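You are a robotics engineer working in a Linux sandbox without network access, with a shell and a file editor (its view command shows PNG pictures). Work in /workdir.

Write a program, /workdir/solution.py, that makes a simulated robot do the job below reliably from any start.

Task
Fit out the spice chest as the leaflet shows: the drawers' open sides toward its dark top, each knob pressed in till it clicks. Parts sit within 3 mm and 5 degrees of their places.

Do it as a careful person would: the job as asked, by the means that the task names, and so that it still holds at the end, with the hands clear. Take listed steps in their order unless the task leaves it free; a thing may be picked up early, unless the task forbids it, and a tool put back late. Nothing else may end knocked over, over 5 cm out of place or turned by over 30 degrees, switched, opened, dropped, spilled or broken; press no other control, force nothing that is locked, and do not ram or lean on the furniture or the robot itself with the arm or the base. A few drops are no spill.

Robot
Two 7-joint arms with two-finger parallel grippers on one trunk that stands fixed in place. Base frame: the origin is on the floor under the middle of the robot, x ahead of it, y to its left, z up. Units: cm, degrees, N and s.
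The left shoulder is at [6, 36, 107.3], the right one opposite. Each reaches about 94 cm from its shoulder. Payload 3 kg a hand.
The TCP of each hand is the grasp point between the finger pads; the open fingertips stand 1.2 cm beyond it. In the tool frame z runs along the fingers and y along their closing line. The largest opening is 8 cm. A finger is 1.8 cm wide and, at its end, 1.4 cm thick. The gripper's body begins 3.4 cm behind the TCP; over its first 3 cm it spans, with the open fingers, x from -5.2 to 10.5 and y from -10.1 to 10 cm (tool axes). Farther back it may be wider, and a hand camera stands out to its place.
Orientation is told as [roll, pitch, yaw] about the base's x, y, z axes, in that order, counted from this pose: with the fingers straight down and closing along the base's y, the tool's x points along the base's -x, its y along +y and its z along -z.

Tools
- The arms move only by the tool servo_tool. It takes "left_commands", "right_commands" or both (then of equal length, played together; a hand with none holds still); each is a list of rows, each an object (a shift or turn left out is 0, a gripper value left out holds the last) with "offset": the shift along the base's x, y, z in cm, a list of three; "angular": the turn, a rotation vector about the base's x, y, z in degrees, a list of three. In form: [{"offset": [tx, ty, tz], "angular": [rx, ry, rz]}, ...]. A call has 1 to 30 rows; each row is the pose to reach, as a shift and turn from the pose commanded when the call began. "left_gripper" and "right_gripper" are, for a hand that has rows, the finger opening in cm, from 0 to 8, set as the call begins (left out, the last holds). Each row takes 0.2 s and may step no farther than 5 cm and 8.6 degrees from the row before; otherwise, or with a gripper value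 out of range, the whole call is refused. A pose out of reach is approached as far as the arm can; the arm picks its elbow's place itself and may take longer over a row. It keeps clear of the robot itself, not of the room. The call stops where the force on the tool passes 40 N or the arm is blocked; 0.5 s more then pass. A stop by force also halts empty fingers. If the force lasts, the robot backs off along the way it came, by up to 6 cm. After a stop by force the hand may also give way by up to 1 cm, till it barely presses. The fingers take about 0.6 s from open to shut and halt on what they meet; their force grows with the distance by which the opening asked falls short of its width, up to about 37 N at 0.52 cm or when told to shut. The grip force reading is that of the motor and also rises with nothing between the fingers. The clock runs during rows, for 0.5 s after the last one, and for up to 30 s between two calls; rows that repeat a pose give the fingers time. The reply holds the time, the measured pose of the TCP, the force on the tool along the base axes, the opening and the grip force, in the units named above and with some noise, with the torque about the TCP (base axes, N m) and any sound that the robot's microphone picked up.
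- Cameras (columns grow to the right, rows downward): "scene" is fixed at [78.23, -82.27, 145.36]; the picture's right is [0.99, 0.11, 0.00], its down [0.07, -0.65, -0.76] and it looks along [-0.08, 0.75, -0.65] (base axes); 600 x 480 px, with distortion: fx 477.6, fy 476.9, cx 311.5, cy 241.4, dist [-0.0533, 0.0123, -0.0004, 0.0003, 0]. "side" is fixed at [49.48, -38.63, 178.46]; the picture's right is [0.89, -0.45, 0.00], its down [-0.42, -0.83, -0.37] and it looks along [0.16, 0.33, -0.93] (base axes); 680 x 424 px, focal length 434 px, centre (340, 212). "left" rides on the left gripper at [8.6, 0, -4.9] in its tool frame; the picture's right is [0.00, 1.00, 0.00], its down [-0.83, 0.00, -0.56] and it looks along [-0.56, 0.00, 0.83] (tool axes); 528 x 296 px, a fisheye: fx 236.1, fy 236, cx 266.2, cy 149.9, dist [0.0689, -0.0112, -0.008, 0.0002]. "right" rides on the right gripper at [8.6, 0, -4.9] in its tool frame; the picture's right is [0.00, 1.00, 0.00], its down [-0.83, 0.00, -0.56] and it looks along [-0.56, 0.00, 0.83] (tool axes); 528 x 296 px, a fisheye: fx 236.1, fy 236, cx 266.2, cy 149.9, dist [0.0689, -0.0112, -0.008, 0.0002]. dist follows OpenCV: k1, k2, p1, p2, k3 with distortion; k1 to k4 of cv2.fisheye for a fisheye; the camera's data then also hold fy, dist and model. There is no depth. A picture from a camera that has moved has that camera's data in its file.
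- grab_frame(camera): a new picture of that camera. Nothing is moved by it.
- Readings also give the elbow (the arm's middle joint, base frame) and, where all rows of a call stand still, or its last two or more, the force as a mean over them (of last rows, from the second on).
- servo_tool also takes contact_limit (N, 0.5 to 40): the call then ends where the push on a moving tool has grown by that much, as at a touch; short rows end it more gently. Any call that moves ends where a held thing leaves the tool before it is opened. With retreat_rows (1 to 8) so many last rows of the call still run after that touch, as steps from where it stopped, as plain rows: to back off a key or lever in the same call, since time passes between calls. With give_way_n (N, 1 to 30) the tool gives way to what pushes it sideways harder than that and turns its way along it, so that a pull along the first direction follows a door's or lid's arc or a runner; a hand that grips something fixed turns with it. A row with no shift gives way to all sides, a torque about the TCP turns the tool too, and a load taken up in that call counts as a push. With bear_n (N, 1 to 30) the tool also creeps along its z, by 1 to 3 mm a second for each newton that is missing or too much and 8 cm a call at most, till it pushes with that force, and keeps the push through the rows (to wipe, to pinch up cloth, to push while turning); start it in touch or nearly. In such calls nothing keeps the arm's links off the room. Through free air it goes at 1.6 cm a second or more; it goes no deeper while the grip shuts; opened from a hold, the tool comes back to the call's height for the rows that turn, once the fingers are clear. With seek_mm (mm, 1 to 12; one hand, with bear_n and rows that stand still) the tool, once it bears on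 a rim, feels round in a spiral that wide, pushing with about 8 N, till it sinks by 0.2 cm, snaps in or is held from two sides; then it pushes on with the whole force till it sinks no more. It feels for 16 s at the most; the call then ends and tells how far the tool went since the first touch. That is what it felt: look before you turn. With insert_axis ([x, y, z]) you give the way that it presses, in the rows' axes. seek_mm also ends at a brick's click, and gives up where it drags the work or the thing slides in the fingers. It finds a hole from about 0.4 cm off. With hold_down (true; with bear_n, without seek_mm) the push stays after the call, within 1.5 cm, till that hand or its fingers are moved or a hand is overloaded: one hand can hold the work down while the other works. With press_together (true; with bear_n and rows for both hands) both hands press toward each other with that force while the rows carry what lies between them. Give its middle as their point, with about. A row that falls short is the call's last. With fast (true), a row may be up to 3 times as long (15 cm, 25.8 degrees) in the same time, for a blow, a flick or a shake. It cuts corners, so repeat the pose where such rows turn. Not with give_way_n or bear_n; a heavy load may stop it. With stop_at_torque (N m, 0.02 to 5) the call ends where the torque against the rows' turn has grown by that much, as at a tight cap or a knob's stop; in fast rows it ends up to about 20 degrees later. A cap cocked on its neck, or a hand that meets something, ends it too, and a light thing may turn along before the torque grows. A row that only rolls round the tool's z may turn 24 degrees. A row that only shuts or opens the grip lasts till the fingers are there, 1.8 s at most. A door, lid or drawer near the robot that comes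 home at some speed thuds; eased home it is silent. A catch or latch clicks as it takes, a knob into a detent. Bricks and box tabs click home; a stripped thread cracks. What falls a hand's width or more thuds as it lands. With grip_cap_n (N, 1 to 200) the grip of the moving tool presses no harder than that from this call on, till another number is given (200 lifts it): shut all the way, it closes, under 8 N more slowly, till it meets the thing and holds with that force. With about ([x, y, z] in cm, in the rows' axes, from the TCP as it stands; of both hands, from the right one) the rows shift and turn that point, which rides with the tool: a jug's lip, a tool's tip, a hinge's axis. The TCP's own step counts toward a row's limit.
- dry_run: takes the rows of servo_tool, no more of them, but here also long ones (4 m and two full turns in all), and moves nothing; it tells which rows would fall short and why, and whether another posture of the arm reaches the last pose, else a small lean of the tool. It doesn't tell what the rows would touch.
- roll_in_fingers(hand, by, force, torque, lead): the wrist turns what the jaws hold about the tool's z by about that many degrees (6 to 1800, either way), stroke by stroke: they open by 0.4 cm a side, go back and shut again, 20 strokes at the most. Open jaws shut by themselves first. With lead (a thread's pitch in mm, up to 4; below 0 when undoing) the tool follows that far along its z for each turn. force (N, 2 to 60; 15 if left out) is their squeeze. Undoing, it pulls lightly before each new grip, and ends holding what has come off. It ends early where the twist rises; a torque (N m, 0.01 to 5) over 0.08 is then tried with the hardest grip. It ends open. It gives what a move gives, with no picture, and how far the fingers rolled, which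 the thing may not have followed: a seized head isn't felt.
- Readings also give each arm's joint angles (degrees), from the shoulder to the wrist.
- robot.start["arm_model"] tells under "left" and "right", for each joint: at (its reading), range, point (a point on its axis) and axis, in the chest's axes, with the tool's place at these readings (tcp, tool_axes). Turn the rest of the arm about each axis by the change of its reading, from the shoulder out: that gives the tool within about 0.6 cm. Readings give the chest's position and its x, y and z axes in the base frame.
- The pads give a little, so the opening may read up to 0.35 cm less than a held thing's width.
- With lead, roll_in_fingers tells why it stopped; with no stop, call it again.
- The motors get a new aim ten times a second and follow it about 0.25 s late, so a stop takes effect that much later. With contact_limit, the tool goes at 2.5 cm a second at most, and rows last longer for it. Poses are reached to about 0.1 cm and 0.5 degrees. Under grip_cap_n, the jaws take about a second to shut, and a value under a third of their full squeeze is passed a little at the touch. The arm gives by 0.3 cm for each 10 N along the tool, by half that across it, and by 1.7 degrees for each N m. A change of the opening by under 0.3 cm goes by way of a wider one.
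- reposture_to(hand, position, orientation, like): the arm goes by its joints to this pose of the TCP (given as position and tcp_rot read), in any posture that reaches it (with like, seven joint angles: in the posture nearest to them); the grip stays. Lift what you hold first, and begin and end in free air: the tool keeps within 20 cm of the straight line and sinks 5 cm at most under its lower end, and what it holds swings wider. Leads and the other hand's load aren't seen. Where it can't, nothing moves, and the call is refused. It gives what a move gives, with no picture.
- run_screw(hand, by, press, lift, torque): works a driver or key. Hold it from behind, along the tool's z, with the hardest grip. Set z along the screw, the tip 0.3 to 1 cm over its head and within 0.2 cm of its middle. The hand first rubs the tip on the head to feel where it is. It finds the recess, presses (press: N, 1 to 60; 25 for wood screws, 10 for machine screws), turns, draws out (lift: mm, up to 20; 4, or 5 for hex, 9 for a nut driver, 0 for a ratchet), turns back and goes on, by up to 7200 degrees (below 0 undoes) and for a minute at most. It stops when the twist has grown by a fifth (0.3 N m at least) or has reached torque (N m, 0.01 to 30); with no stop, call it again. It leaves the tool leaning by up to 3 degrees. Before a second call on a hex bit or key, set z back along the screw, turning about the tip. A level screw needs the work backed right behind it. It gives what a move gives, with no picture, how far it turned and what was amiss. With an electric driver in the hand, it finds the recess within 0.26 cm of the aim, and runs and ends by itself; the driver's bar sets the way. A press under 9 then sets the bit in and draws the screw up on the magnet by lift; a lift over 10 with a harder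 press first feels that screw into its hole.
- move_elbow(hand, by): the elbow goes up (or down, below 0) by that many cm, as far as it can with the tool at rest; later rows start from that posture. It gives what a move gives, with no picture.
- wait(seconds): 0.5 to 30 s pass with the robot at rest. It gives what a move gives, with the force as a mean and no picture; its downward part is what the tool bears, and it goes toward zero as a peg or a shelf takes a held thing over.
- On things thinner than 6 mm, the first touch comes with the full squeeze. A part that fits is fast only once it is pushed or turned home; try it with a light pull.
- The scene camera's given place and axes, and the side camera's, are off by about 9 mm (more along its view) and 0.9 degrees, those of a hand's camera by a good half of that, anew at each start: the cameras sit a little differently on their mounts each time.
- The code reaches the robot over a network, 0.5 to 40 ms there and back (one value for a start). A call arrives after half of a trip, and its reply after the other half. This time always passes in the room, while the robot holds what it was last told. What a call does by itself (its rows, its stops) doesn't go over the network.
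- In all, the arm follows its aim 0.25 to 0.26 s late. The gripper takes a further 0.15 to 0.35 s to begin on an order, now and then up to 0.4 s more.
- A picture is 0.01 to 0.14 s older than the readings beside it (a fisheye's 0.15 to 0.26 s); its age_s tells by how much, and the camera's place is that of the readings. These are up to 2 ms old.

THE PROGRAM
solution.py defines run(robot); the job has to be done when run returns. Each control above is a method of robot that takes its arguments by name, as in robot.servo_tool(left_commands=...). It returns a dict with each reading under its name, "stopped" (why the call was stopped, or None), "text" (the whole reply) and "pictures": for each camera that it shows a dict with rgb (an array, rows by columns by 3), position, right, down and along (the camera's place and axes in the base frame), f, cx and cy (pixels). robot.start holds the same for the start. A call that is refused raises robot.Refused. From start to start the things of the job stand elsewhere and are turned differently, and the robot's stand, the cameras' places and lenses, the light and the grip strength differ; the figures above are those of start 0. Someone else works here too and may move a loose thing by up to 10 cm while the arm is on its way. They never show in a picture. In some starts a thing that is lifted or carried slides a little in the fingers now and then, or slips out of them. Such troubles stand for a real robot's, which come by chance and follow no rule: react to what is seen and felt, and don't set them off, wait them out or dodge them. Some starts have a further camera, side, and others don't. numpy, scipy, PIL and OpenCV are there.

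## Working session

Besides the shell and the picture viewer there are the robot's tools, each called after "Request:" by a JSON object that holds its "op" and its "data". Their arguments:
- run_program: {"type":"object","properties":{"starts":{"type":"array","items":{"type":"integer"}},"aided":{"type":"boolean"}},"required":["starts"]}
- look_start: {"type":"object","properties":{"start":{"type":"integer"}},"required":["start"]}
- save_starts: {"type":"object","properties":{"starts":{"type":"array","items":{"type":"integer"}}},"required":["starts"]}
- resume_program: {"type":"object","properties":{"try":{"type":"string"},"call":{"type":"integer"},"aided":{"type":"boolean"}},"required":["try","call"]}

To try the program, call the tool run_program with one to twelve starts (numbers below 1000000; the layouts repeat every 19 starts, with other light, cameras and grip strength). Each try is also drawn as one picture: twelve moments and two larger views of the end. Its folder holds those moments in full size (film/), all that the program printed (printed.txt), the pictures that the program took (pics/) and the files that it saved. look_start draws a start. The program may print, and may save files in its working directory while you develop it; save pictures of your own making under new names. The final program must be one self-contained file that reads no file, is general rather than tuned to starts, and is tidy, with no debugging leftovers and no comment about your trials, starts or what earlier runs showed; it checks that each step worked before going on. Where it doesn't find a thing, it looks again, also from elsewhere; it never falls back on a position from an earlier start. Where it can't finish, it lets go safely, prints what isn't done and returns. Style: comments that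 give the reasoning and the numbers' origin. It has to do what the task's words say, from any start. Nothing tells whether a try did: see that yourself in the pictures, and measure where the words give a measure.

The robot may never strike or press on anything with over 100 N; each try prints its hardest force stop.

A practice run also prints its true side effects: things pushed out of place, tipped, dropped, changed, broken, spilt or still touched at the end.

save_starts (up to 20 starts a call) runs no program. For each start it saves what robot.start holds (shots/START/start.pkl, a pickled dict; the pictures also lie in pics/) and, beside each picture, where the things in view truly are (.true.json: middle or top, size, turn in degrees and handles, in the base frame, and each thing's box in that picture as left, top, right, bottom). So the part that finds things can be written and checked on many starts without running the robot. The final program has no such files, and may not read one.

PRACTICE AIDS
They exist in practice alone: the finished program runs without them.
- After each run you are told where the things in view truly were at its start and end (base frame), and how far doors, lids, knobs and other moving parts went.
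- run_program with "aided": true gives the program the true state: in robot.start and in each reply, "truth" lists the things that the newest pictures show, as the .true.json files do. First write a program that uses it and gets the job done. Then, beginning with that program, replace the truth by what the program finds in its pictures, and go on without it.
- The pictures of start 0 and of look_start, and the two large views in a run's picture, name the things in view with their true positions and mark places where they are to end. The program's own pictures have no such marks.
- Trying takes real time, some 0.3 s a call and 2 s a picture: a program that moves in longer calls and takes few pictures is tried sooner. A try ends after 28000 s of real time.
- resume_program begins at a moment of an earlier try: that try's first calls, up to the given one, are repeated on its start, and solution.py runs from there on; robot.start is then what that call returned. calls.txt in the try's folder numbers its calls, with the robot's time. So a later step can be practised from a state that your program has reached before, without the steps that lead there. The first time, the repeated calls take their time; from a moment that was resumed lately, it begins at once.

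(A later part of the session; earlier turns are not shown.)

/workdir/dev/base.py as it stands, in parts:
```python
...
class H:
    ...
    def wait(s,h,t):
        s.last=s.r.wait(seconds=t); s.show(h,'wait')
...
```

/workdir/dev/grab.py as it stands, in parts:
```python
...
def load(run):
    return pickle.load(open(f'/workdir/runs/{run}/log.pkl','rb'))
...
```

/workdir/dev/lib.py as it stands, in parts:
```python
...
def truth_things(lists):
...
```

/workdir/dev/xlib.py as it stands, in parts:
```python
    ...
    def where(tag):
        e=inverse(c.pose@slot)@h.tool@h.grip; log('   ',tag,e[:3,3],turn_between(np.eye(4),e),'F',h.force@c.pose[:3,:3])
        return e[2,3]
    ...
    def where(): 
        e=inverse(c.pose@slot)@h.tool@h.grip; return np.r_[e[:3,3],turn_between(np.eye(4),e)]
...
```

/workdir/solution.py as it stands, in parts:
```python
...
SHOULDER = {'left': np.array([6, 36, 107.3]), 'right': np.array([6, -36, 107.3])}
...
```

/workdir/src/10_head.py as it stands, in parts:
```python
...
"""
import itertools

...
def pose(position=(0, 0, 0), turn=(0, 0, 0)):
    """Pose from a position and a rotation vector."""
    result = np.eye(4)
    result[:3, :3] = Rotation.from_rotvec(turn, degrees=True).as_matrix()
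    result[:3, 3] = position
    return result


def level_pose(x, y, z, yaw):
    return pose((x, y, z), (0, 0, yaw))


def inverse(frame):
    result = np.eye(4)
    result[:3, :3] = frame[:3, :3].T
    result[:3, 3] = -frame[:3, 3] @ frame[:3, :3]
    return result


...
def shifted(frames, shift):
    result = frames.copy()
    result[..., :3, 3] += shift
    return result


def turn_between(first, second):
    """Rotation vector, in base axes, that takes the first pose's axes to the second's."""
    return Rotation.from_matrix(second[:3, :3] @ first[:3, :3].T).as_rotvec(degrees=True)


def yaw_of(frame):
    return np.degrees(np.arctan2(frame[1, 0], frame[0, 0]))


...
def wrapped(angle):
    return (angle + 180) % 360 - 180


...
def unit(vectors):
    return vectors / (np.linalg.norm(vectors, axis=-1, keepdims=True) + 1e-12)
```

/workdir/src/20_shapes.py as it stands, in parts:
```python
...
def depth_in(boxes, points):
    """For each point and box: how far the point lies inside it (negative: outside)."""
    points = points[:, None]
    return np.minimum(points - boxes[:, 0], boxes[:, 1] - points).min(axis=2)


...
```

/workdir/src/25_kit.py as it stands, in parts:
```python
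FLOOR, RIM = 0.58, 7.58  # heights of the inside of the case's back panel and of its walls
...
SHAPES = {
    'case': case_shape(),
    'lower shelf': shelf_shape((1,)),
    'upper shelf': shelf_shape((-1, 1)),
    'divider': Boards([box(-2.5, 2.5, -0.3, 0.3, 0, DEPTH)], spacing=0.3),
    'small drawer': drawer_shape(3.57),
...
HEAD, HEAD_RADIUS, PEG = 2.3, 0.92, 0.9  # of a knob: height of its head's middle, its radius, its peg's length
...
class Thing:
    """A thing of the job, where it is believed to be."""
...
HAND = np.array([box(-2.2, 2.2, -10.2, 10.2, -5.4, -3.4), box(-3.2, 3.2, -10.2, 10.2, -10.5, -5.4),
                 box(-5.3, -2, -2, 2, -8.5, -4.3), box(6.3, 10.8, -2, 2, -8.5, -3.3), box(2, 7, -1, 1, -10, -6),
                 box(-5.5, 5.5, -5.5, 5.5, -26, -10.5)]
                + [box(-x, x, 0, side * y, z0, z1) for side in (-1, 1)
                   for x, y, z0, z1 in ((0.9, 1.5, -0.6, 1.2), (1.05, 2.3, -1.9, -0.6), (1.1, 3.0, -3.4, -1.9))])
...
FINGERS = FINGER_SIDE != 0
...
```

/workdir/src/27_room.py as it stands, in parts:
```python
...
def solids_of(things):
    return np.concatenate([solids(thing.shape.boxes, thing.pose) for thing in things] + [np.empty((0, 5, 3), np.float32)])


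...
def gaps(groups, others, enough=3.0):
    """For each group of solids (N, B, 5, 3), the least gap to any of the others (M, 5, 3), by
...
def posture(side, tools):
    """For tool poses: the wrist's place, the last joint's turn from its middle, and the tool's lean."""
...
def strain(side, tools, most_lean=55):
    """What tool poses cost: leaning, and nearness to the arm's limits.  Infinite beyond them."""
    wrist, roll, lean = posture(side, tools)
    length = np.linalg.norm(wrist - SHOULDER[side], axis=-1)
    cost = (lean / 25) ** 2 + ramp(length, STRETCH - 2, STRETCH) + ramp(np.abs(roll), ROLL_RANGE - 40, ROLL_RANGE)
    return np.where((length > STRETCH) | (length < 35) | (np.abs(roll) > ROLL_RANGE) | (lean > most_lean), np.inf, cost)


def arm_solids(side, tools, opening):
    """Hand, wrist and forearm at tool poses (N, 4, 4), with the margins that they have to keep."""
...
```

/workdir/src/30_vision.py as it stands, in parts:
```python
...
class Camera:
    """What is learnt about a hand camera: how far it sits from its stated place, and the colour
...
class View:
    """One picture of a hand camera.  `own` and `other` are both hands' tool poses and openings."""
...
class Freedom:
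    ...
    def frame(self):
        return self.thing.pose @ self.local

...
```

```bash
cd /workdir; cat > src/50_arm.py <<'E'
# ---------------------------------------------------------------------------------------------
# Arms
# ---------------------------------------------------------------------------------------------
DOWNWARD = pose(turn=(0, 180, 0))  # the tool at roll, pitch and yaw 0
ROW_SHIFT, ROW_TURN = 4.6, 8.0  # a little under what servo_tool allows for one row
GIVE = 0.03  # of the arm along the tool, in cm for each N
UP = np.array([0, 0, 1.0])


class Mishap(Exception):
    """A step did not go as planned.  The thing that it names has to be looked for again."""

    def __init__(self, message, thing=None):
        super().__init__(message)
        self.thing = thing


def tool_pose(position, yaw, lean=(0, 0)):
    """Fingers down, turned by `yaw`, then leant by a rotation vector about the base's x and y."""
    return pose(position, (*lean, 0)) @ pose(turn=(0, 0, yaw)) @ DOWNWARD


def tool_angles(side, tool):
    """The lean and yaw of tool_pose(), with the yaw unwound to the turn that this arm would make."""
    up = -tool[:3, 2]
    lean = unit(np.array([-up[1], up[0]])) * np.degrees(np.arccos(np.clip(up[2], -1, 1)))
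    yaw = yaw_of(pose(turn=(*-lean, 0)) @ tool @ DOWNWARD)
    outward = tool[:3, 3] - SHOULDER[side]
    middle = np.degrees(np.arctan2(outward[1], outward[0])) + ROLL_MIDDLE[side] + posture(side, tool)[1]
    return np.r_[lean, middle + wrapped(yaw - middle)]


def backed_off(tool, distance):
    """The tool drawn off a thing between its fingers, as steeply upward as they allow."""
    return shifted(tool, distance * unit(UP - tool[2, 1] * tool[:3, 1]))


class Hand:
    """One arm: its last readings, the pose that it was last told, and what it holds."""

    def __init__(self, robot, side):
        self.robot, self.side, self.camera, self.other = robot, side, Camera(), None
        self.held, self.hold, self.width = None, None, 0.0  # a thing, its pose in the tool frame, its width there
        self.read(robot.start)
        self.aim = self.tool.copy()

    def read(self, reply):
        self.reply = reply
        self.tool = np.eye(4)
        self.tool[:3, :3] = Rotation.from_euler('xyz', reply[self.side + '_tcp_rot'], degrees=True).as_matrix()
        self.tool[:3, 3] = reply[self.side + '_position']
        self.tool = self.tool @ DOWNWARD
        self.force = np.array(reply[self.side + '_force'], float)
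        self.opening = reply[self.side + '_opening']
        if self.held:
            if self.opening < self.width - 0.35 or 'left the tool' in reply['text']:
                thing, self.held, self.aim = self.held, None, self.tool.copy()
                raise Mishap('it slipped out of the fingers', thing)
            self.held.pose = self.tool @ self.hold

    def play(self, poses, opening=None, **options):
        """Send poses as rows.  Returns why the arm stopped early, or None."""
        for start in range(0, len(poses), 30):
            part = poses[start:start + 30]
            options[self.side + '_commands'] = [
                {'offset': (row[:3, 3] - self.aim[:3, 3]).tolist(), 'angular': turn_between(self.aim, row).tolist()}
                for row in part]
            if opening is not None:
                options[self.side + '_gripper'] = float(opening)
            self.read(self.robot.servo_tool(**options))
            # After a stop, a push or a pose out of reach, the robot counts from where it is.
            astray = self.reply['stopped'] or 'bear_n' in options or 'out of reach' in self.reply['text']
            self.aim = (self.tool if astray else part[-1]).copy()
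            if self.reply['stopped']:
                return self.reply['stopped']
            if astray and start + 30 < len(poses):
                return self.move(poses[-1], **{key: value for key, value in options.items() if 'commands' not in key})
        return None

    def route(self, stops, pace=1.0):
        """Rows from the present aim through the stops, easing in and out of each leg."""
        rows, here = [], self.aim
        for stop in stops:
            first, last = (np.r_[frame[:3, 3], tool_angles(self.side, frame)] for frame in (here, stop))
            change = last - first
            turn = np.linalg.norm(change[3:5]) + abs(change[5])
            count = int(np.ceil(max(np.linalg.norm(change[:3]) / ROW_SHIFT, turn / ROW_TURN, 1e-3) / pace))
            shares = [1] if count == 1 else (np.arange(count + 1) + 0.5).clip(0, count) / count
            for share in shares:
                state = first + share * change
                rows.append(tool_pose(state[:3], state[5], state[3:5]))
            here = stop
        return rows

    def move(self, *stops, pace=1.0, **options):
        return self.play(self.route(stops, pace), **options)

    def settle(self, target, within=0.05):
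        """The joints stick a little; aim off by what is still missing until the tool is there."""
        self.move(target, pace=0.4)
        for _ in range(2):
            shift, turn = target[:3, 3] - self.tool[:3, 3], turn_between(self.tool, target)
            if np.linalg.norm(shift[:2]) < within and np.linalg.norm(turn) < 6 * within or np.linalg.norm(shift) > 0.5:
                break
            aim = shifted(self.aim, shift)
            aim[:3, :3] = pose(turn=turn)[:3, :3] @ aim[:3, :3]
            self.move(aim)

    def creep(self, depth, force):
        """Straight down until a touch.  A stop acts 0.25 s late, so the rows are only 1 mm long."""
        steps = np.linspace(0, depth, min(30, int(np.ceil(depth / 0.1))) + 1)[1:]
        return self.play([shifted(self.aim, -step * UP) for step in steps], contact_limit=force)

    def set_opening(self, opening):
        return self.play([self.aim], opening=opening)

    def look(self):
        """A picture, once the arm has come to rest: it is up to 0.26 s older than its readings."""
        self.read(self.robot.wait(seconds=0.5))
        picture = self.robot.grab_frame(camera=self.side)['pictures'][self.side]
        return View(picture, self.camera, (self.tool, self.opening), (self.other.tool, self.other.opening))

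    def solids(self, tools=None, opening=None):
        """The arm and what it holds, where it is or at other poses."""
        tools = self.tool[None] if tools is None else np.array(tools)
        parts = [arm_solids(self.side, tools, max(self.opening, opening or 0))]
        if self.held:
            parts.append(solids(np.array([[self.held.shape.low, self.held.shape.high]]), tools @ self.hold))
        return np.concatenate(parts, axis=1)


E
cat > src/60_grips.py <<'E'
# ---------------------------------------------------------------------------------------------
# Choosing grips and viewpoints
# ---------------------------------------------------------------------------------------------
TILTS = np.radians(np.arange(-60, 61, 7.5))
PAD = np.array([[x, 0, z] for x in (-0.6, 0, 0.6) for z in (-0.4, 0, 0.4, 0.8)])  # points well within a finger pad


def frame_of(origin, closing, ahead):
    result = np.eye(4)
    result[:3, :3], result[:3, 3] = np.array([np.cross(closing, ahead), closing, ahead]).T, origin
    return result


def fan(origin, closing, inward, tilts=TILTS):
    """Tool poses at one point, tilted about the closing line, and both ways round."""
    return [frame_of(origin, way * closing, np.cos(tilt) * inward + np.sin(tilt) * np.cross(closing, inward))
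            for tilt in tilts for way in (-1, 1)]


def board_grips(thing):
    """Across any side that fits between the fingers, from any of the four faces in between."""
    axes, tools, widths, costs = np.eye(3), [], [], []
    for closing, outer, along in itertools.permutations(range(3)):
        if thing.half[closing] > 3.65:
            continue
        furthest = max(0.0, thing.half[along] - 0.9)
        for side, shift, depth in itertools.product((-1, 1), np.unique(np.linspace(-furthest, furthest, 7)),
                                                    (-0.75, -0.55, -0.2, 0.2, 0.6, 1.0)):
            origin = thing.centre + side * (thing.half[outer] - depth) * axes[outer] + shift * axes[along]
            poses = fan(origin, axes[closing], -side * axes[outer])
            tools += poses
            widths += [2 * thing.half[closing]] * len(poses)
            # Best is the middle, across the thickness, with the pads just all on the wood.
            costs += [0.2 * abs(shift) + 0.8 * abs(depth - 0.6) + 1.5 * (closing != 1)] * len(poses)
    tools, widths, costs = np.array(tools), np.array(widths), np.array(costs)
    touching = len(PAD)
    for side in (-1, 1):
        pads = PAD + np.multiply.outer(side * (widths / 2 - 0.25), axes[1])[:, None]
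        pads = pads @ tools[:, :3, :3].transpose(0, 2, 1) + tools[:, None, :3, 3]
        on_wood = depth_in(thing.shape.boxes, pads.reshape(-1, 3)).max(axis=1) > 0
        touching = np.minimum(touching, on_wood.reshape(-1, len(PAD)).sum(axis=1))
    body = solids(HAND[~FINGERS], tools)
    keep = (touching >= 3) & (gaps(body, solids_of([thing]), 0.6) > 0.4)
    return tools[keep], widths[keep], (costs + 0.06 * (len(PAD) - touching))[keep]


def knob_grips(thing):
    """Across the head, which may lie a little beyond the middle of the pads."""
    tools, costs = [], []
    for angle in np.radians(np.arange(0, 180, 15)):
        for tool in fan((0, 0, HEAD), np.array([np.cos(angle), np.sin(angle), 0]), -UP):
            for short in (0.15, 0.45, 0.75):
                tools.append(tool @ pose((0, 0, -short)))
                costs.append(2 * short ** 2)
    return np.array(tools), np.full(len(tools), 2 * HEAD_RADIUS), np.array(costs)


def case_grips(thing):
    """Across a wall, clear of its grooves and of the feet; across the top and its wall together."""
    tools, widths, costs = [], [], []
    for normal, inner, outer in (((1, 0, 0), 7.6, 8.8), ((-1, 0, 0), 7.6, 8.8), ((0, -1, 0), 7.7, 8.9), ((0, 1, 0), 7.7, 9.83)):
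        for shift in (-4.2, 0, 4.2):
            origin = np.multiply(normal, (inner + outer) / 2) + shift * np.cross(UP, normal) + (RIM - 0.8) * UP
            poses = fan(origin, np.array(normal, float), -UP, TILTS[5:-5])
            tools += poses
            widths += [outer - inner] * len(poses)
            costs += [0.05 * abs(shift)] * len(poses)
    return np.array(tools), np.array(widths), np.array(costs)


@functools.cache
def grips_of(kind):
    """The ways to hold a kind of thing: tool poses in its frame, its width there, and their costs."""
    return {'knob': knob_grips, 'case': case_grips}.get(kind, board_grips)(Thing(kind, np.eye(4)))


def opening_for(width):
    return np.minimum(8.0, width + 1.5)


def crowding(side, tools, widths, obstacles):
    """What nearness to other things costs a hand that is about to shut, or has just opened."""
    arms = arm_solids(side, tools, opening_for(widths))
    gap = gaps(arms, obstacles, 0.8)
    return np.where((gap < 0) | (gaps(arms, ROOM, 0.1) < 0), np.inf, 2 * (1 - gap / 0.8) ** 2)


Plan = collections.namedtuple('Plan', 'cost hand thing grip width goal')


class Holds:
    """The grips by which a hand can take a thing where it is, or the one in which it has it."""

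    def __init__(self, hand, thing, obstacles):
        self.hand, self.thing, self.obstacles = hand, thing, obstacles
        if hand.held is thing:
            self.grips, self.widths, self.costs = inverse(hand.hold)[None], np.array([hand.width]), np.zeros(1)
            return
        grips, widths, costs = grips_of(thing.kind)
        costs = costs + strain(hand.side, thing.pose @ grips)
        open_ = np.isfinite(costs)
        near = obstacles[np.linalg.norm(obstacles[:, 3] - thing.middle, axis=1) < 45]
        costs[open_] += crowding(hand.side, thing.pose @ grips[open_], widths[open_], near)
        keep = np.isfinite(costs)
        self.grips, self.widths, self.costs = grips[keep], widths[keep], costs[keep]

    def best(self, goals, extra=0.0, spare=0.0, most_lean=55):
        """The cheapest grip that also brings the thing to one of the goals, or at least to `spare`
        above it.  `extra` is each goal's own cost."""
        tools = shifted(np.array(goals)[:, None] @ self.grips, spare * UP)
        costs = (self.costs + strain(self.hand.side, tools, most_lean) + np.reshape(extra, (-1, 1))).ravel()
        tools, order, best = tools.reshape(-1, 4, 4), np.argsort(costs), None
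        for start in range(0, min(3000, np.isfinite(costs).sum()), 150):
            batch = order[start:start + 150]
            if best and costs[batch[0]] >= best.cost:
                break
            total = costs[batch] + crowding(self.hand.side, tools[batch], self.widths[batch % len(self.grips)], self.obstacles)
            if total.min() < (best.cost if best else np.inf):
                goal, grip = divmod(batch[total.argmin()], len(self.grips))
                best = Plan(total.min(), self.hand, self.thing, self.grips[grip], self.widths[grip], goals[goal])
        return best


def cheapest(plans):
    return min(filter(None, plans), key=lambda plan: plan.cost, default=None)


def view_table():
    """Places for a hand camera round a target at the origin, and tool poses that aim it there."""
    mount = frame_of((8.6, 0, -4.9), unit(np.array([-0.83, 0, -0.56])), unit(np.array([-0.56, 0, 0.83])))
    eyes, tools = [], []
    for azimuth, zenith, distance in itertools.product(range(0, 360, 20), (12, 30, 44, 56), (19, 24, 30)):
        sight = level_pose(0, 0, 0, azimuth) @ pose(turn=(0, zenith, 0)) @ pose((0, 0, distance)) @ DOWNWARD
        eyes.append(sight[:3, 3])
        tools.append([sight @ pose(turn=(0, 0, roll)) @ inverse(mount) for roll in range(0, 360, 30)])
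    return np.array(eyes), np.array(tools)


EYES, VIEW_TOOLS = view_table()


def viewpoint(hand, target, merits, obstacles):
    """The cost and tool pose of this hand's best view of a target, given a merit for each of EYES."""
    tools = shifted(VIEW_TOOLS, target)
    way = np.linalg.norm(tools[..., :3, 3] - hand.tool[:3, 3], axis=-1)
    way += 0.1 * np.abs(posture(hand.side, tools)[1] - posture(hand.side, hand.tool)[1])
    costs = (0.08 * strain(hand.side, tools, 50) + 0.004 * way - merits[:, None]).ravel()
    tools, order = tools.reshape(-1, 4, 4), np.argsort(costs)
    for start in range(0, np.isfinite(costs).sum(), 100):
        batch = order[start:start + 100]
        clear = batch[gaps(hand.solids(tools[batch], 8.0), np.concatenate([obstacles, ROOM])) > 2.5]
        if len(clear):
            return costs[clear[0]], tools[clear[0]]
    return np.inf, None


E
sed -i 's/^import itertools/import collections\nimport functools\nimport itertools/' src/10_head.py
cat > dev/t9.py <<'E'
exec(open('/workdir/dev/lib.py').read())
for k in SHAPES:
    if k not in('rest','rack'): t0=time.time(); print(k,len(grips_of(k)[0]),round(time.time()-t0,2))
class H:
    def __init__(s,side): s.side=side; s.held=None
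Ls=pickle.load(open('dev/layouts.pkl','rb'))
for k in range(19):
    th=truth_things([Ls[k]]); o=[]; t0=time.time()
    for t in th:
        if t.kind in('rest','rack'): continue
        gone=[x for x in th if x is t or (t.kind=='knob' and x.kind not in('knob','case','rest','rack'))]
        ob=solids_of([x for x in th if x not in gone]); r=[]
        for side in('left','right'):
            h=Holds(H(side),t,ob)
            if len(h.costs): i=h.costs.argmin(); r.append((h.costs[i],side[0],posture(side,t.pose@h.grips[i])[2],h.widths[i]))
        nm=''.join(w[0] for w in t.kind.split())
        if not r: o.append(nm+':NONE')
        else:
            c,s,l,w=min(r)
            if l>1 or c>1.5: o.append(f'{nm}:{s}{l:.0f}/{c:.1f}'+('x' if w>7 else ''))
    print(k,round(time.time()-t0,1),*o)
E
python3 dev/t9.py
```

```text
case 168 0.03
lower shelf 5048 1.95
upper shelf 5028 1.87
divider 7968 1.95
small drawer 9532 3.27
wide drawer 4872 2.04
knob 1224 0.12
0 1.1 ls:l8/0.5 sd:r8/0.3 k:l8/0.3 k:l15/0.4 k:l23/1.4
1 0.9 ls:NONE sd:NONE k:l8/0.2
2 0.9 ls:NONE sd:r8/0.4 sd:r7/0.3 k:l15/1.9 k:l8/0.1
3 0.9 ls:NONE sd:r23/2.8 sd:r22/2.4 k:l23/1.8 k:l8/0.1
4 0.8 ls:NONE us:l8/2.6 sd:r15/3.0x sd:r8/1.5 k:l7/0.1
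5 1.0 ls:NONE sd:r23/2.5x sd:r8/0.4 k:l22/0.9
6 0.9 sd:r7/0.3 sd:r8/0.3 sd:r23/1.8
7 0.9 ls:l30/2.2 us:l8/0.1 sd:r30/3.5x k:NONE
8 1.1 ls:NONE sd:r8/1.3 sd:r23/3.1x k:NONE
9 1.1 ls:l8/0.1 wd:NONE sd:r8/0.3 k:l15/0.5 k:l7/0.1
10 0.8 ls:NONE sd:NONE k:NONE
11 0.9 ls:NONE sd:r7/0.3 sd:r15/0.9 k:l45/6.7
12 1.2 ls:l15/1.4 sd:r30/2.9 sd:r30/3.0 k:NONE k:l30/1.5 k:l8/0.1
13 1.0 ls:l15/1.7 sd:NONE k:l8/0.2 k:l8/0.3
14 1.0 ls:NONE sd:r23/2.8 sd:NONE k:r30/2.5 k:l8/0.1
15 1.1 ls:NONE sd:r8/1.2 k:NONE k:r15/1.7 k:l7/0.1
16 0.9 ls:NONE sd:r23/1.7 k:r23/1.3 k:NONE k:l8/1.1
17 1.0 ls:NONE sd:r23/2.8x k:l30/1.5
18 0.9 ls:NONE sd:r8/2.4x sd:r22/2.3 k:l30/2.8
```

```bash
cd /workdir && ls -la . src dev && wc -l src/*.py && cat src/10_head.py src/20_shapes.py src/25_kit.py
```

```text
.:
total 88
drwxr-xr-x 10 agent agent  4096 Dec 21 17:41 .
drwxr-xr-x 22 root  root   4096 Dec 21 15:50 ..
-rw-r--r--  1 agent agent   218 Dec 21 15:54 crop.py
drwxr-xr-x  2 agent agent  4096 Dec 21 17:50 dev
-rwxr-xr-x  1 agent agent   236 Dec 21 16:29 mk.sh
drwxr-xr-x  3 agent agent  4096 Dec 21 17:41 old
drwxr-xr-x  2 agent agent  4096 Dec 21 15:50 pics
drwxr-xr-x 35 agent agent  4096 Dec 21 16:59 runs
drwxr-xr-x 21 agent agent  4096 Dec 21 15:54 shots
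-rw-r--r--  1 agent agent 37143 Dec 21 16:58 solution.py
drwxr-xr-x  2 agent agent  4096 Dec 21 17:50 src
drwxr-xr-x  3 agent agent  4096 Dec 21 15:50 start0
drwxr-xr-x  2 agent agent  4096 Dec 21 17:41 tmp

dev:
total 192
drwxr-xr-x  2 agent agent  4096 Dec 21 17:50 .
drwxr-xr-x 10 agent agent  4096 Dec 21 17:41 ..
-rw-r--r--  1 agent agent  2003 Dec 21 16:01 base.py
-rw-r--r--  1 agent agent  1379 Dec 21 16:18 cam0.py
-rw-r--r--  1 agent agent  1451 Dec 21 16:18 col.py
-rw-r--r--  1 agent agent  1822 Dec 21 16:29 dbg.py
-rw-r--r--  1 agent agent  2307 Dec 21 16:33 dims.py
-rw-r--r--  1 agent agent  1647 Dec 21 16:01 e2.py
-rw-r--r--  1 agent agent  1733 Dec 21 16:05 e3.py
-rw-r--r--  1 agent agent  3137 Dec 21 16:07 e4.py
-rw-r--r--  1 agent agent   561 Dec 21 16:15 grab.py
-rw-r--r--  1 agent agent 46513 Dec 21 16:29 layouts.pkl
-rw-r--r--  1 agent agent  2757 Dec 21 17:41 lib.py
-rw-r--r--  1 agent agent  1748 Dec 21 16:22 m1.py
-rw-r--r--  1 agent agent  1809 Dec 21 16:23 m1b.py
-rw-r--r--  1 agent agent  4460 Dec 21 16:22 meas.py
-rw-r--r--  1 agent agent  4946 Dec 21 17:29 mounts.pkl
-rw-r--r--  1 agent agent   996 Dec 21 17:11 plotl.py
-rw-r--r--  1 agent agent   662 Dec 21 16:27 t1.py
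-rw-r--r--  1 agent agent   785 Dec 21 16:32 t2.py
-rw-r--r--  1 agent agent  1139 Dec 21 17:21 t3.py
-rw-r--r--  1 agent agent   908 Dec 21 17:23 t4.py
-rw-r--r--  1 agent agent  1078 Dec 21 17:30 t5.py
-rw-r--r--  1 agent agent   905 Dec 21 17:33 t6.py
-rw-r--r--  1 agent agent   675 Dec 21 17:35 t7.py
-rw-r--r--  1 agent agent  1351 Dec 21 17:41 t8.py
-rw-r--r--  1 agent agent  1019 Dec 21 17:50 t9.py
-rw-r--r--  1 agent agent  1326 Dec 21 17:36 v1.py
-rw-r--r--  1 agent agent  1362 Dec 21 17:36 v2.py
-rw-r--r--  1 agent agent   691 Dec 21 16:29 x1.py
-rw-r--r--  1 agent agent  1080 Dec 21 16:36 x2.py
-rw-r--r--  1 agent agent  3092 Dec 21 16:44 x3.py
-rw-r--r--  1 agent agent  2062 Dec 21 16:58 x4.py
-rw-r--r--  1 agent agent  6207 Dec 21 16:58 xlib.py

src:
total 84
drwxr-xr-x  2 agent agent  4096 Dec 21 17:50 .
drwxr-xr-x 10 agent agent  4096 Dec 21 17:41 ..
-rw-r--r--  1 agent agent  2027 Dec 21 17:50 10_head.py
-rw-r--r--  1 agent agent  6510 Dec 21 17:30 20_shapes.py
-rw-r--r--  1 agent agent  4588 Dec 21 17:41 25_kit.py
-rw-r--r--  1 agent agent  5339 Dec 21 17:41 27_room.py
-rw-r--r--  1 agent agent 13224 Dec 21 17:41 30_vision.py
-rw-r--r--  1 agent agent 13903 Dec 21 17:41 40_find.py
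-rw-r--r--  1 agent agent  6528 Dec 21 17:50 50_arm.py
-rw-r--r--  1 agent agent  7960 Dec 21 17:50 60_grips.py
   80 src/10_head.py
  118 src/20_shapes.py
   90 src/25_kit.py
   93 src/27_room.py
  255 src/30_vision.py
  272 src/40_find.py
  131 src/50_arm.py
  156 src/60_grips.py
 1195 total
"""Fit out the spice chest: two shelves, two dividers, five drawers and five knobs.

Units are cm, degrees and N.  A pose is a 4 x 4 matrix in the robot's base frame.
"""
import collections
import functools
import itertools

import cv2
import numpy as np
from scipy import ndimage
from scipy.spatial import cKDTree
from scipy.spatial.transform import Rotation

cv2.setNumThreads(1)

TABLE = 74.0  # height of the bench top


# ---------------------------------------------------------------------------------------------
# Poses
# ---------------------------------------------------------------------------------------------
def pose(position=(0, 0, 0), turn=(0, 0, 0)):
    """Pose from a position and a rotation vector."""
    result = np.eye(4)
    result[:3, :3] = Rotation.from_rotvec(turn, degrees=True).as_matrix()
    result[:3, 3] = position
    return result


def level_pose(x, y, z, yaw):
    return pose((x, y, z), (0, 0, yaw))


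def inverse(frame):
    result = np.eye(4)
    result[:3, :3] = frame[:3, :3].T
    result[:3, 3] = -frame[:3, 3] @ frame[:3, :3]
    return result


def to_world(frame, points):
    return np.asarray(points, float) @ frame[:3, :3].T + frame[:3, 3]


def to_local(frame, points):
    return (np.asarray(points, float) - frame[:3, 3]) @ frame[:3, :3]


def shifted(frames, shift):
    result = frames.copy()
    result[..., :3, 3] += shift
    return result


def turn_between(first, second):
    """Rotation vector, in base axes, that takes the first pose's axes to the second's."""
    return Rotation.from_matrix(second[:3, :3] @ first[:3, :3].T).as_rotvec(degrees=True)


def yaw_of(frame):
    return np.degrees(np.arctan2(frame[1, 0], frame[0, 0]))


def tilt_of(frame):
    return np.degrees(np.arccos(np.clip(frame[2, 2], -1, 1)))


def wrapped(angle):
    return (angle + 180) % 360 - 180


def ramp(value, low, high):
    return np.clip((value - low) / (high - low), 0, 1)


def unit(vectors):
    return vectors / (np.linalg.norm(vectors, axis=-1, keepdims=True) + 1e-12)


# ---------------------------------------------------------------------------------------------
# Shapes.  All sizes were measured on the kit in close-up pictures.  Each shape stands on z = 0
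# with its middle on the z axis; +y is the side that has to face the chest's dark top.
# ---------------------------------------------------------------------------------------------
def box(x0, x1, y0, y1, z0, z1):
    return np.sort([[x0, y0, z0], [x1, y1, z1]], axis=0).astype(float)


def depth_in(boxes, points):
    """For each point and box: how far the point lies inside it (negative: outside)."""
    points = points[:, None]
    return np.minimum(points - boxes[:, 0], boxes[:, 1] - points).min(axis=2)


class Boards:
    """A thing made of boxes.  Boxes in `darker` are of another wood, so their joints show."""

    def __init__(self, boxes, darker=(), holes=(), spacing=0.4):
        self.boxes = np.array(list(boxes) + list(darker))
        self.low, self.high = self.boxes[:, 0].min(axis=0), self.boxes[:, 1].max(axis=0)
        wood = np.array([1] * len(boxes) + [2] * len(darker))
        points, tangents = [], []
        for corners, axis in itertools.product(self.boxes, range(3)):
            across = [k for k in range(3) if k != axis]
            count = max(1, int((corners[1, axis] - corners[0, axis]) / spacing))
            for sides in itertools.product((0, 1), repeat=2):
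                line = np.zeros((count, 3))
                line[:, axis] = np.linspace(*corners[:, axis], 2 * count + 1)[1::2]
                line[:, across] = corners[sides, across]
                # Probe the four quarters round the edge: it shows unless it is buried or lies
                # in a flat face of one wood.
                quarters = []
                for signs in itertools.product((-0.01, 0.01), repeat=2):
                    probe = line.copy()
                    probe[:, across] += signs
                    quarters.append(((depth_in(self.boxes, probe) > 0) * wood).max(axis=1))
                quarters = np.array(quarters)
                filled = (quarters > 0).sum(axis=0)
                shows = (filled % 2 == 1) | ((filled == 2) & (quarters.sum(axis=0) == 3))
                points += list(line[shows])
                tangents += [np.eye(3)[axis]] * shows.sum()
        for x, y, radius in holes:
            for angle in np.radians(np.arange(0, 360, 30)):
                points.append([x + radius * np.cos(angle), y + radius * np.sin(angle), self.high[2]])
                tangents.append([-np.sin(angle), np.cos(angle), 0])
        self.points, self.tangents = np.array(points), np.array(tangents)
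        spots = []
        for (corners, kind), axis, side in itertools.product(zip(self.boxes, wood), range(3), (0, 1)):
            lines = [np.linspace(low, high, 2 * int(1 + (high - low) / 2) + 1)[1::2] for low, high in corners.T]
            lines[axis] = [corners[side, axis] + (0.01 if side else -0.01)]
            spots += [[*spot, *np.eye(3)[axis] * (2 * side - 1), kind] for spot in itertools.product(*lines)]
        self.spots = np.array(spots)[depth_in(self.boxes, np.array(spots)[:, :3]).max(axis=1) < 0]

    def faces(self, eye):
        """Points on the faces that can be seen well from `eye`, and which of them are of the darker wood."""
        spots = self.spots[(unit(eye - self.spots[:, :3]) * self.spots[:, 3:6]).sum(axis=1) > 0.25]
        spots = spots[~behind(self.boxes, eye, spots[:, :3])]
        return spots[:, :3], spots[:, 6] == 2

    def edges(self, eye):
        """Points on the edges that can be seen from `eye`, and the edges' directions there."""
        shows = ~behind(self.boxes, eye, self.points)
        return self.points[shows], self.tangents[shows]


class Turned:
    """A thing turned on a lathe, as convex pieces given by (height, radius) pairs."""

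    def __init__(self, pieces):
        angles = np.radians(np.arange(0, 360, 10))
        self.pieces = [np.array([[r * np.cos(a), r * np.sin(a), z] for z, r in piece for a in angles])
                       for piece in pieces]
        self.points = np.vstack(self.pieces)
        self.low, self.high = self.points.min(axis=0), self.points.max(axis=0)
        self.boxes = np.array([[p.min(axis=0), p.max(axis=0)] for p in self.pieces]) * [0.9, 0.9, 1]

    def faces(self, eye):
        """Points that lie well within the outline from every side.  All of it is of dark wood."""
        points = np.array([[0, 0, 0.7], [0, 0, 1.2], [0, 0, 1.8], [0, 0, 2.6]]
                          + [[x, y, 2.3] for x in (-0.4, 0.4) for y in (-0.4, 0.4)])
        return points, np.ones(len(points), bool)

    def edges(self, eye):
        """Points on the outline as seen from `eye`, and the outline's directions there."""
        ahead = unit((self.low + self.high) / 2 - eye)
        sideways = unit(np.cross(ahead, np.eye(3)[np.argmin(np.abs(ahead))]))
        axes = np.array([sideways, np.cross(ahead, sideways)]).T
        distance = np.linalg.norm(eye)

        def flat(points):
            return ((points - eye) @ axes / ((points - eye) @ ahead)[:, None] * distance).astype(np.float32)

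        hulls = [piece[cv2.convexHull(flat(piece), returnPoints=False)[:, 0]] for piece in self.pieces]
        points, tangents = [], []
        for hull in hulls:
            ring = np.vstack([hull, hull[:1]])
            way = np.r_[0, np.cumsum(np.linalg.norm(np.diff(flat(ring), axis=0), axis=1))]
            stops = np.arange(0.05, way[-1], 0.16)
            on = np.array([np.interp(stops, way, ring[:, k]) for k in range(3)]).T
            along = unit(np.diff(ring, axis=0))[np.searchsorted(way, stops) - 1]
            others = [flat(other) for other in hulls if other is not hull]
            outer = [all(cv2.pointPolygonTest(other, tuple(map(float, p)), True) < -0.04 for other in others)
                     for p in flat(on)]
            points.append(on[outer])
            tangents.append(along[outer])
        return np.vstack(points), np.vstack(tangents)


def behind(boxes, eye, points):
    """Which points one of the boxes hides from the eye.  The boxes are shaved by 0.02 so that
    they do not hide their own edges."""
    rays = points - eye
    rays = np.where(np.abs(rays) < 1e-9, 1e-9, rays)[:, None]
    first, second = (boxes[:, 0] + 0.02 - eye) / rays, (boxes[:, 1] - 0.02 - eye) / rays
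    enter, leave = np.minimum(first, second).max(axis=2), np.maximum(first, second).min(axis=2)
    return ((enter < leave) & (enter < 1) & (leave > 0)).any(axis=1)


FLOOR, RIM = 0.58, 7.58  # heights of the inside of the case's back panel and of its walls
DEPTH = 7.0  # height of every shelf, divider and drawer
SHELF_Y = 2.7  # the shelves' grooves lie this far to either side of the case's middle


def case_shape():
    """The case lies on its back: 15.2 x 15.4 inside, walls 1.2 thick, a dark top and dark feet."""
    walls = [box(-8.8, 8.8, -8.9, 8.9, 0, FLOOR), box(-7.6, 7.6, -8.9, -7.7, FLOOR, RIM),
             box(-0.33, 0.33, 7.92, 8.9, FLOOR, RIM)]
    dark = [box(-9.53, 9.53, 8.9, 9.83, 0, 8.15)]
    for side in (-1, 1):
        walls += [box(side * 8.0, side * 8.8, -8.9, 8.9, FLOOR, RIM), box(side * 0.33, side * 7.6, 7.7, 8.9, FLOOR, RIM)]
        for y0, y1 in ((-8.9, -SHELF_Y - 0.43), (-SHELF_Y + 0.43, SHELF_Y - 0.43), (SHELF_Y + 0.43, 8.9)):
            walls.append(box(side * 7.6, side * 8.0, y0, y1, FLOOR, RIM))
        dark.append(box(side * 5.24, side * 8.8, -9.8, -8.9, 0, RIM))
    return Boards(walls, dark, spacing=0.6)


def shelf_shape(grooved_sides):
    """15.9 x 0.8, with a groove 0.66 wide and 0.22 deep down the middle of the given faces."""
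    web = [side * (0.18 if side in grooved_sides else 0.4) for side in (-1, 1)]
    return Boards([box(-7.95, -0.33, -0.4, 0.4, 0, DEPTH), box(0.33, 7.95, -0.4, 0.4, 0, DEPTH),
                   box(-7.95, 7.95, *web, 0, DEPTH)])


def drawer_shape(half_length):
    """A drawer stands on its back, with its red front up and its open side toward +y."""
    x, y, foot, front = half_length - 0.02, 2.23, 0.2, 5.8  # the back's edges are bevelled by `foot`
    sides = [box(side * x, side * (x - 0.48), -y, y, foot, front) for side in (-1, 1)]
    return Boards(sides + [box(-x, x, -y, -y + 0.4, foot, front), box(-x, x, -y, y, foot, 0.45)],
                  [box(-half_length, half_length, -2.26, 2.26, front, DEPTH)], holes=[(0, 0, 0.32)])


SHAPES = {
    'case': case_shape(),
    'lower shelf': shelf_shape((1,)),
    'upper shelf': shelf_shape((-1, 1)),
    'divider': Boards([box(-2.5, 2.5, -0.3, 0.3, 0, DEPTH)], spacing=0.3),
    'small drawer': drawer_shape(3.57),
    'wide drawer': drawer_shape(7.52),
    'knob': Turned([[(0, 0.3), (0.9, 0.33)], [(0.9, 0.64), (1.1, 0.63), (1.5, 0.42)],
                    [(1.5, 0.42), (2.0, 0.91), (2.6, 0.92), (2.85, 0.65), (3.0, 0.2)]]),
    'rest': Boards([box(-6, 6, -8.5, 8.5, 0, 2.5)], spacing=0.6),
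    'rack': Boards([box(-10.5, 10.5, -2.2, 2.2, 0, 1.9)], holes=[(4.2 * k, 0, 0.32) for k in range(-2, 3)],
                   spacing=0.6),
}
HEAD, HEAD_RADIUS, PEG = 2.3, 0.92, 0.9  # of a knob: height of its head's middle, its radius, its peg's length
REST_FLOOR = 0.7  # height of the bottom of the slots in the rest


class Thing:
    """A thing of the job, where it is believed to be."""

    def __init__(self, kind, frame):
        self.kind, self.shape, self.pose = kind, SHAPES[kind], frame
        self.centre, self.half = (self.shape.low + self.shape.high) / 2, (self.shape.high - self.shape.low) / 2
        self.radius = np.linalg.norm(self.half)
        self.host, self.place = None, None  # what it has been fitted into, and its pose in that
        self.signs = np.zeros(2)  # log odds that its -y and its +y face is open, or grooved

    @property
    def middle(self):
        return to_world(self.pose, self.centre)

    @property
    def corners(self):
        return to_world(self.pose, list(itertools.product(*zip(self.shape.low, self.shape.high))))

    def half_turn(self, axis):
        """A half turn about one of the axes through its middle, in its own frame."""
        return pose(self.centre) @ pose(turn=180 * np.eye(3)[axis]) @ pose(-self.centre)


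# The hand in the tool frame, from the stated spans and from pictures of it: body, the box on its
# back, camera, camera stalk, flange; then the three parts of each finger, shut.
HAND = np.array([box(-2.2, 2.2, -10.2, 10.2, -5.4, -3.4), box(-3.2, 3.2, -10.2, 10.2, -10.5, -5.4),
                 box(-5.3, -2, -2, 2, -8.5, -4.3), box(6.3, 10.8, -2, 2, -8.5, -3.3), box(2, 7, -1, 1, -10, -6),
                 box(-5.5, 5.5, -5.5, 5.5, -26, -10.5)]
                + [box(-x, x, 0, side * y, z0, z1) for side in (-1, 1)
                   for x, y, z0, z1 in ((0.9, 1.5, -0.6, 1.2), (1.05, 2.3, -1.9, -0.6), (1.1, 3.0, -3.4, -1.9))])
FINGER_SIDE = np.repeat([0, -1, 1], [6, 3, 3])
FINGERS = FINGER_SIDE != 0
FINGERTIP = 1.2  # beyond the TCP


def hand_boxes(opening):
    """The hand's boxes for one opening, or for an array of them."""
    return HAND + np.multiply.outer(opening, FINGER_SIDE / 2)[..., None, None] * [0, 1, 0]
```

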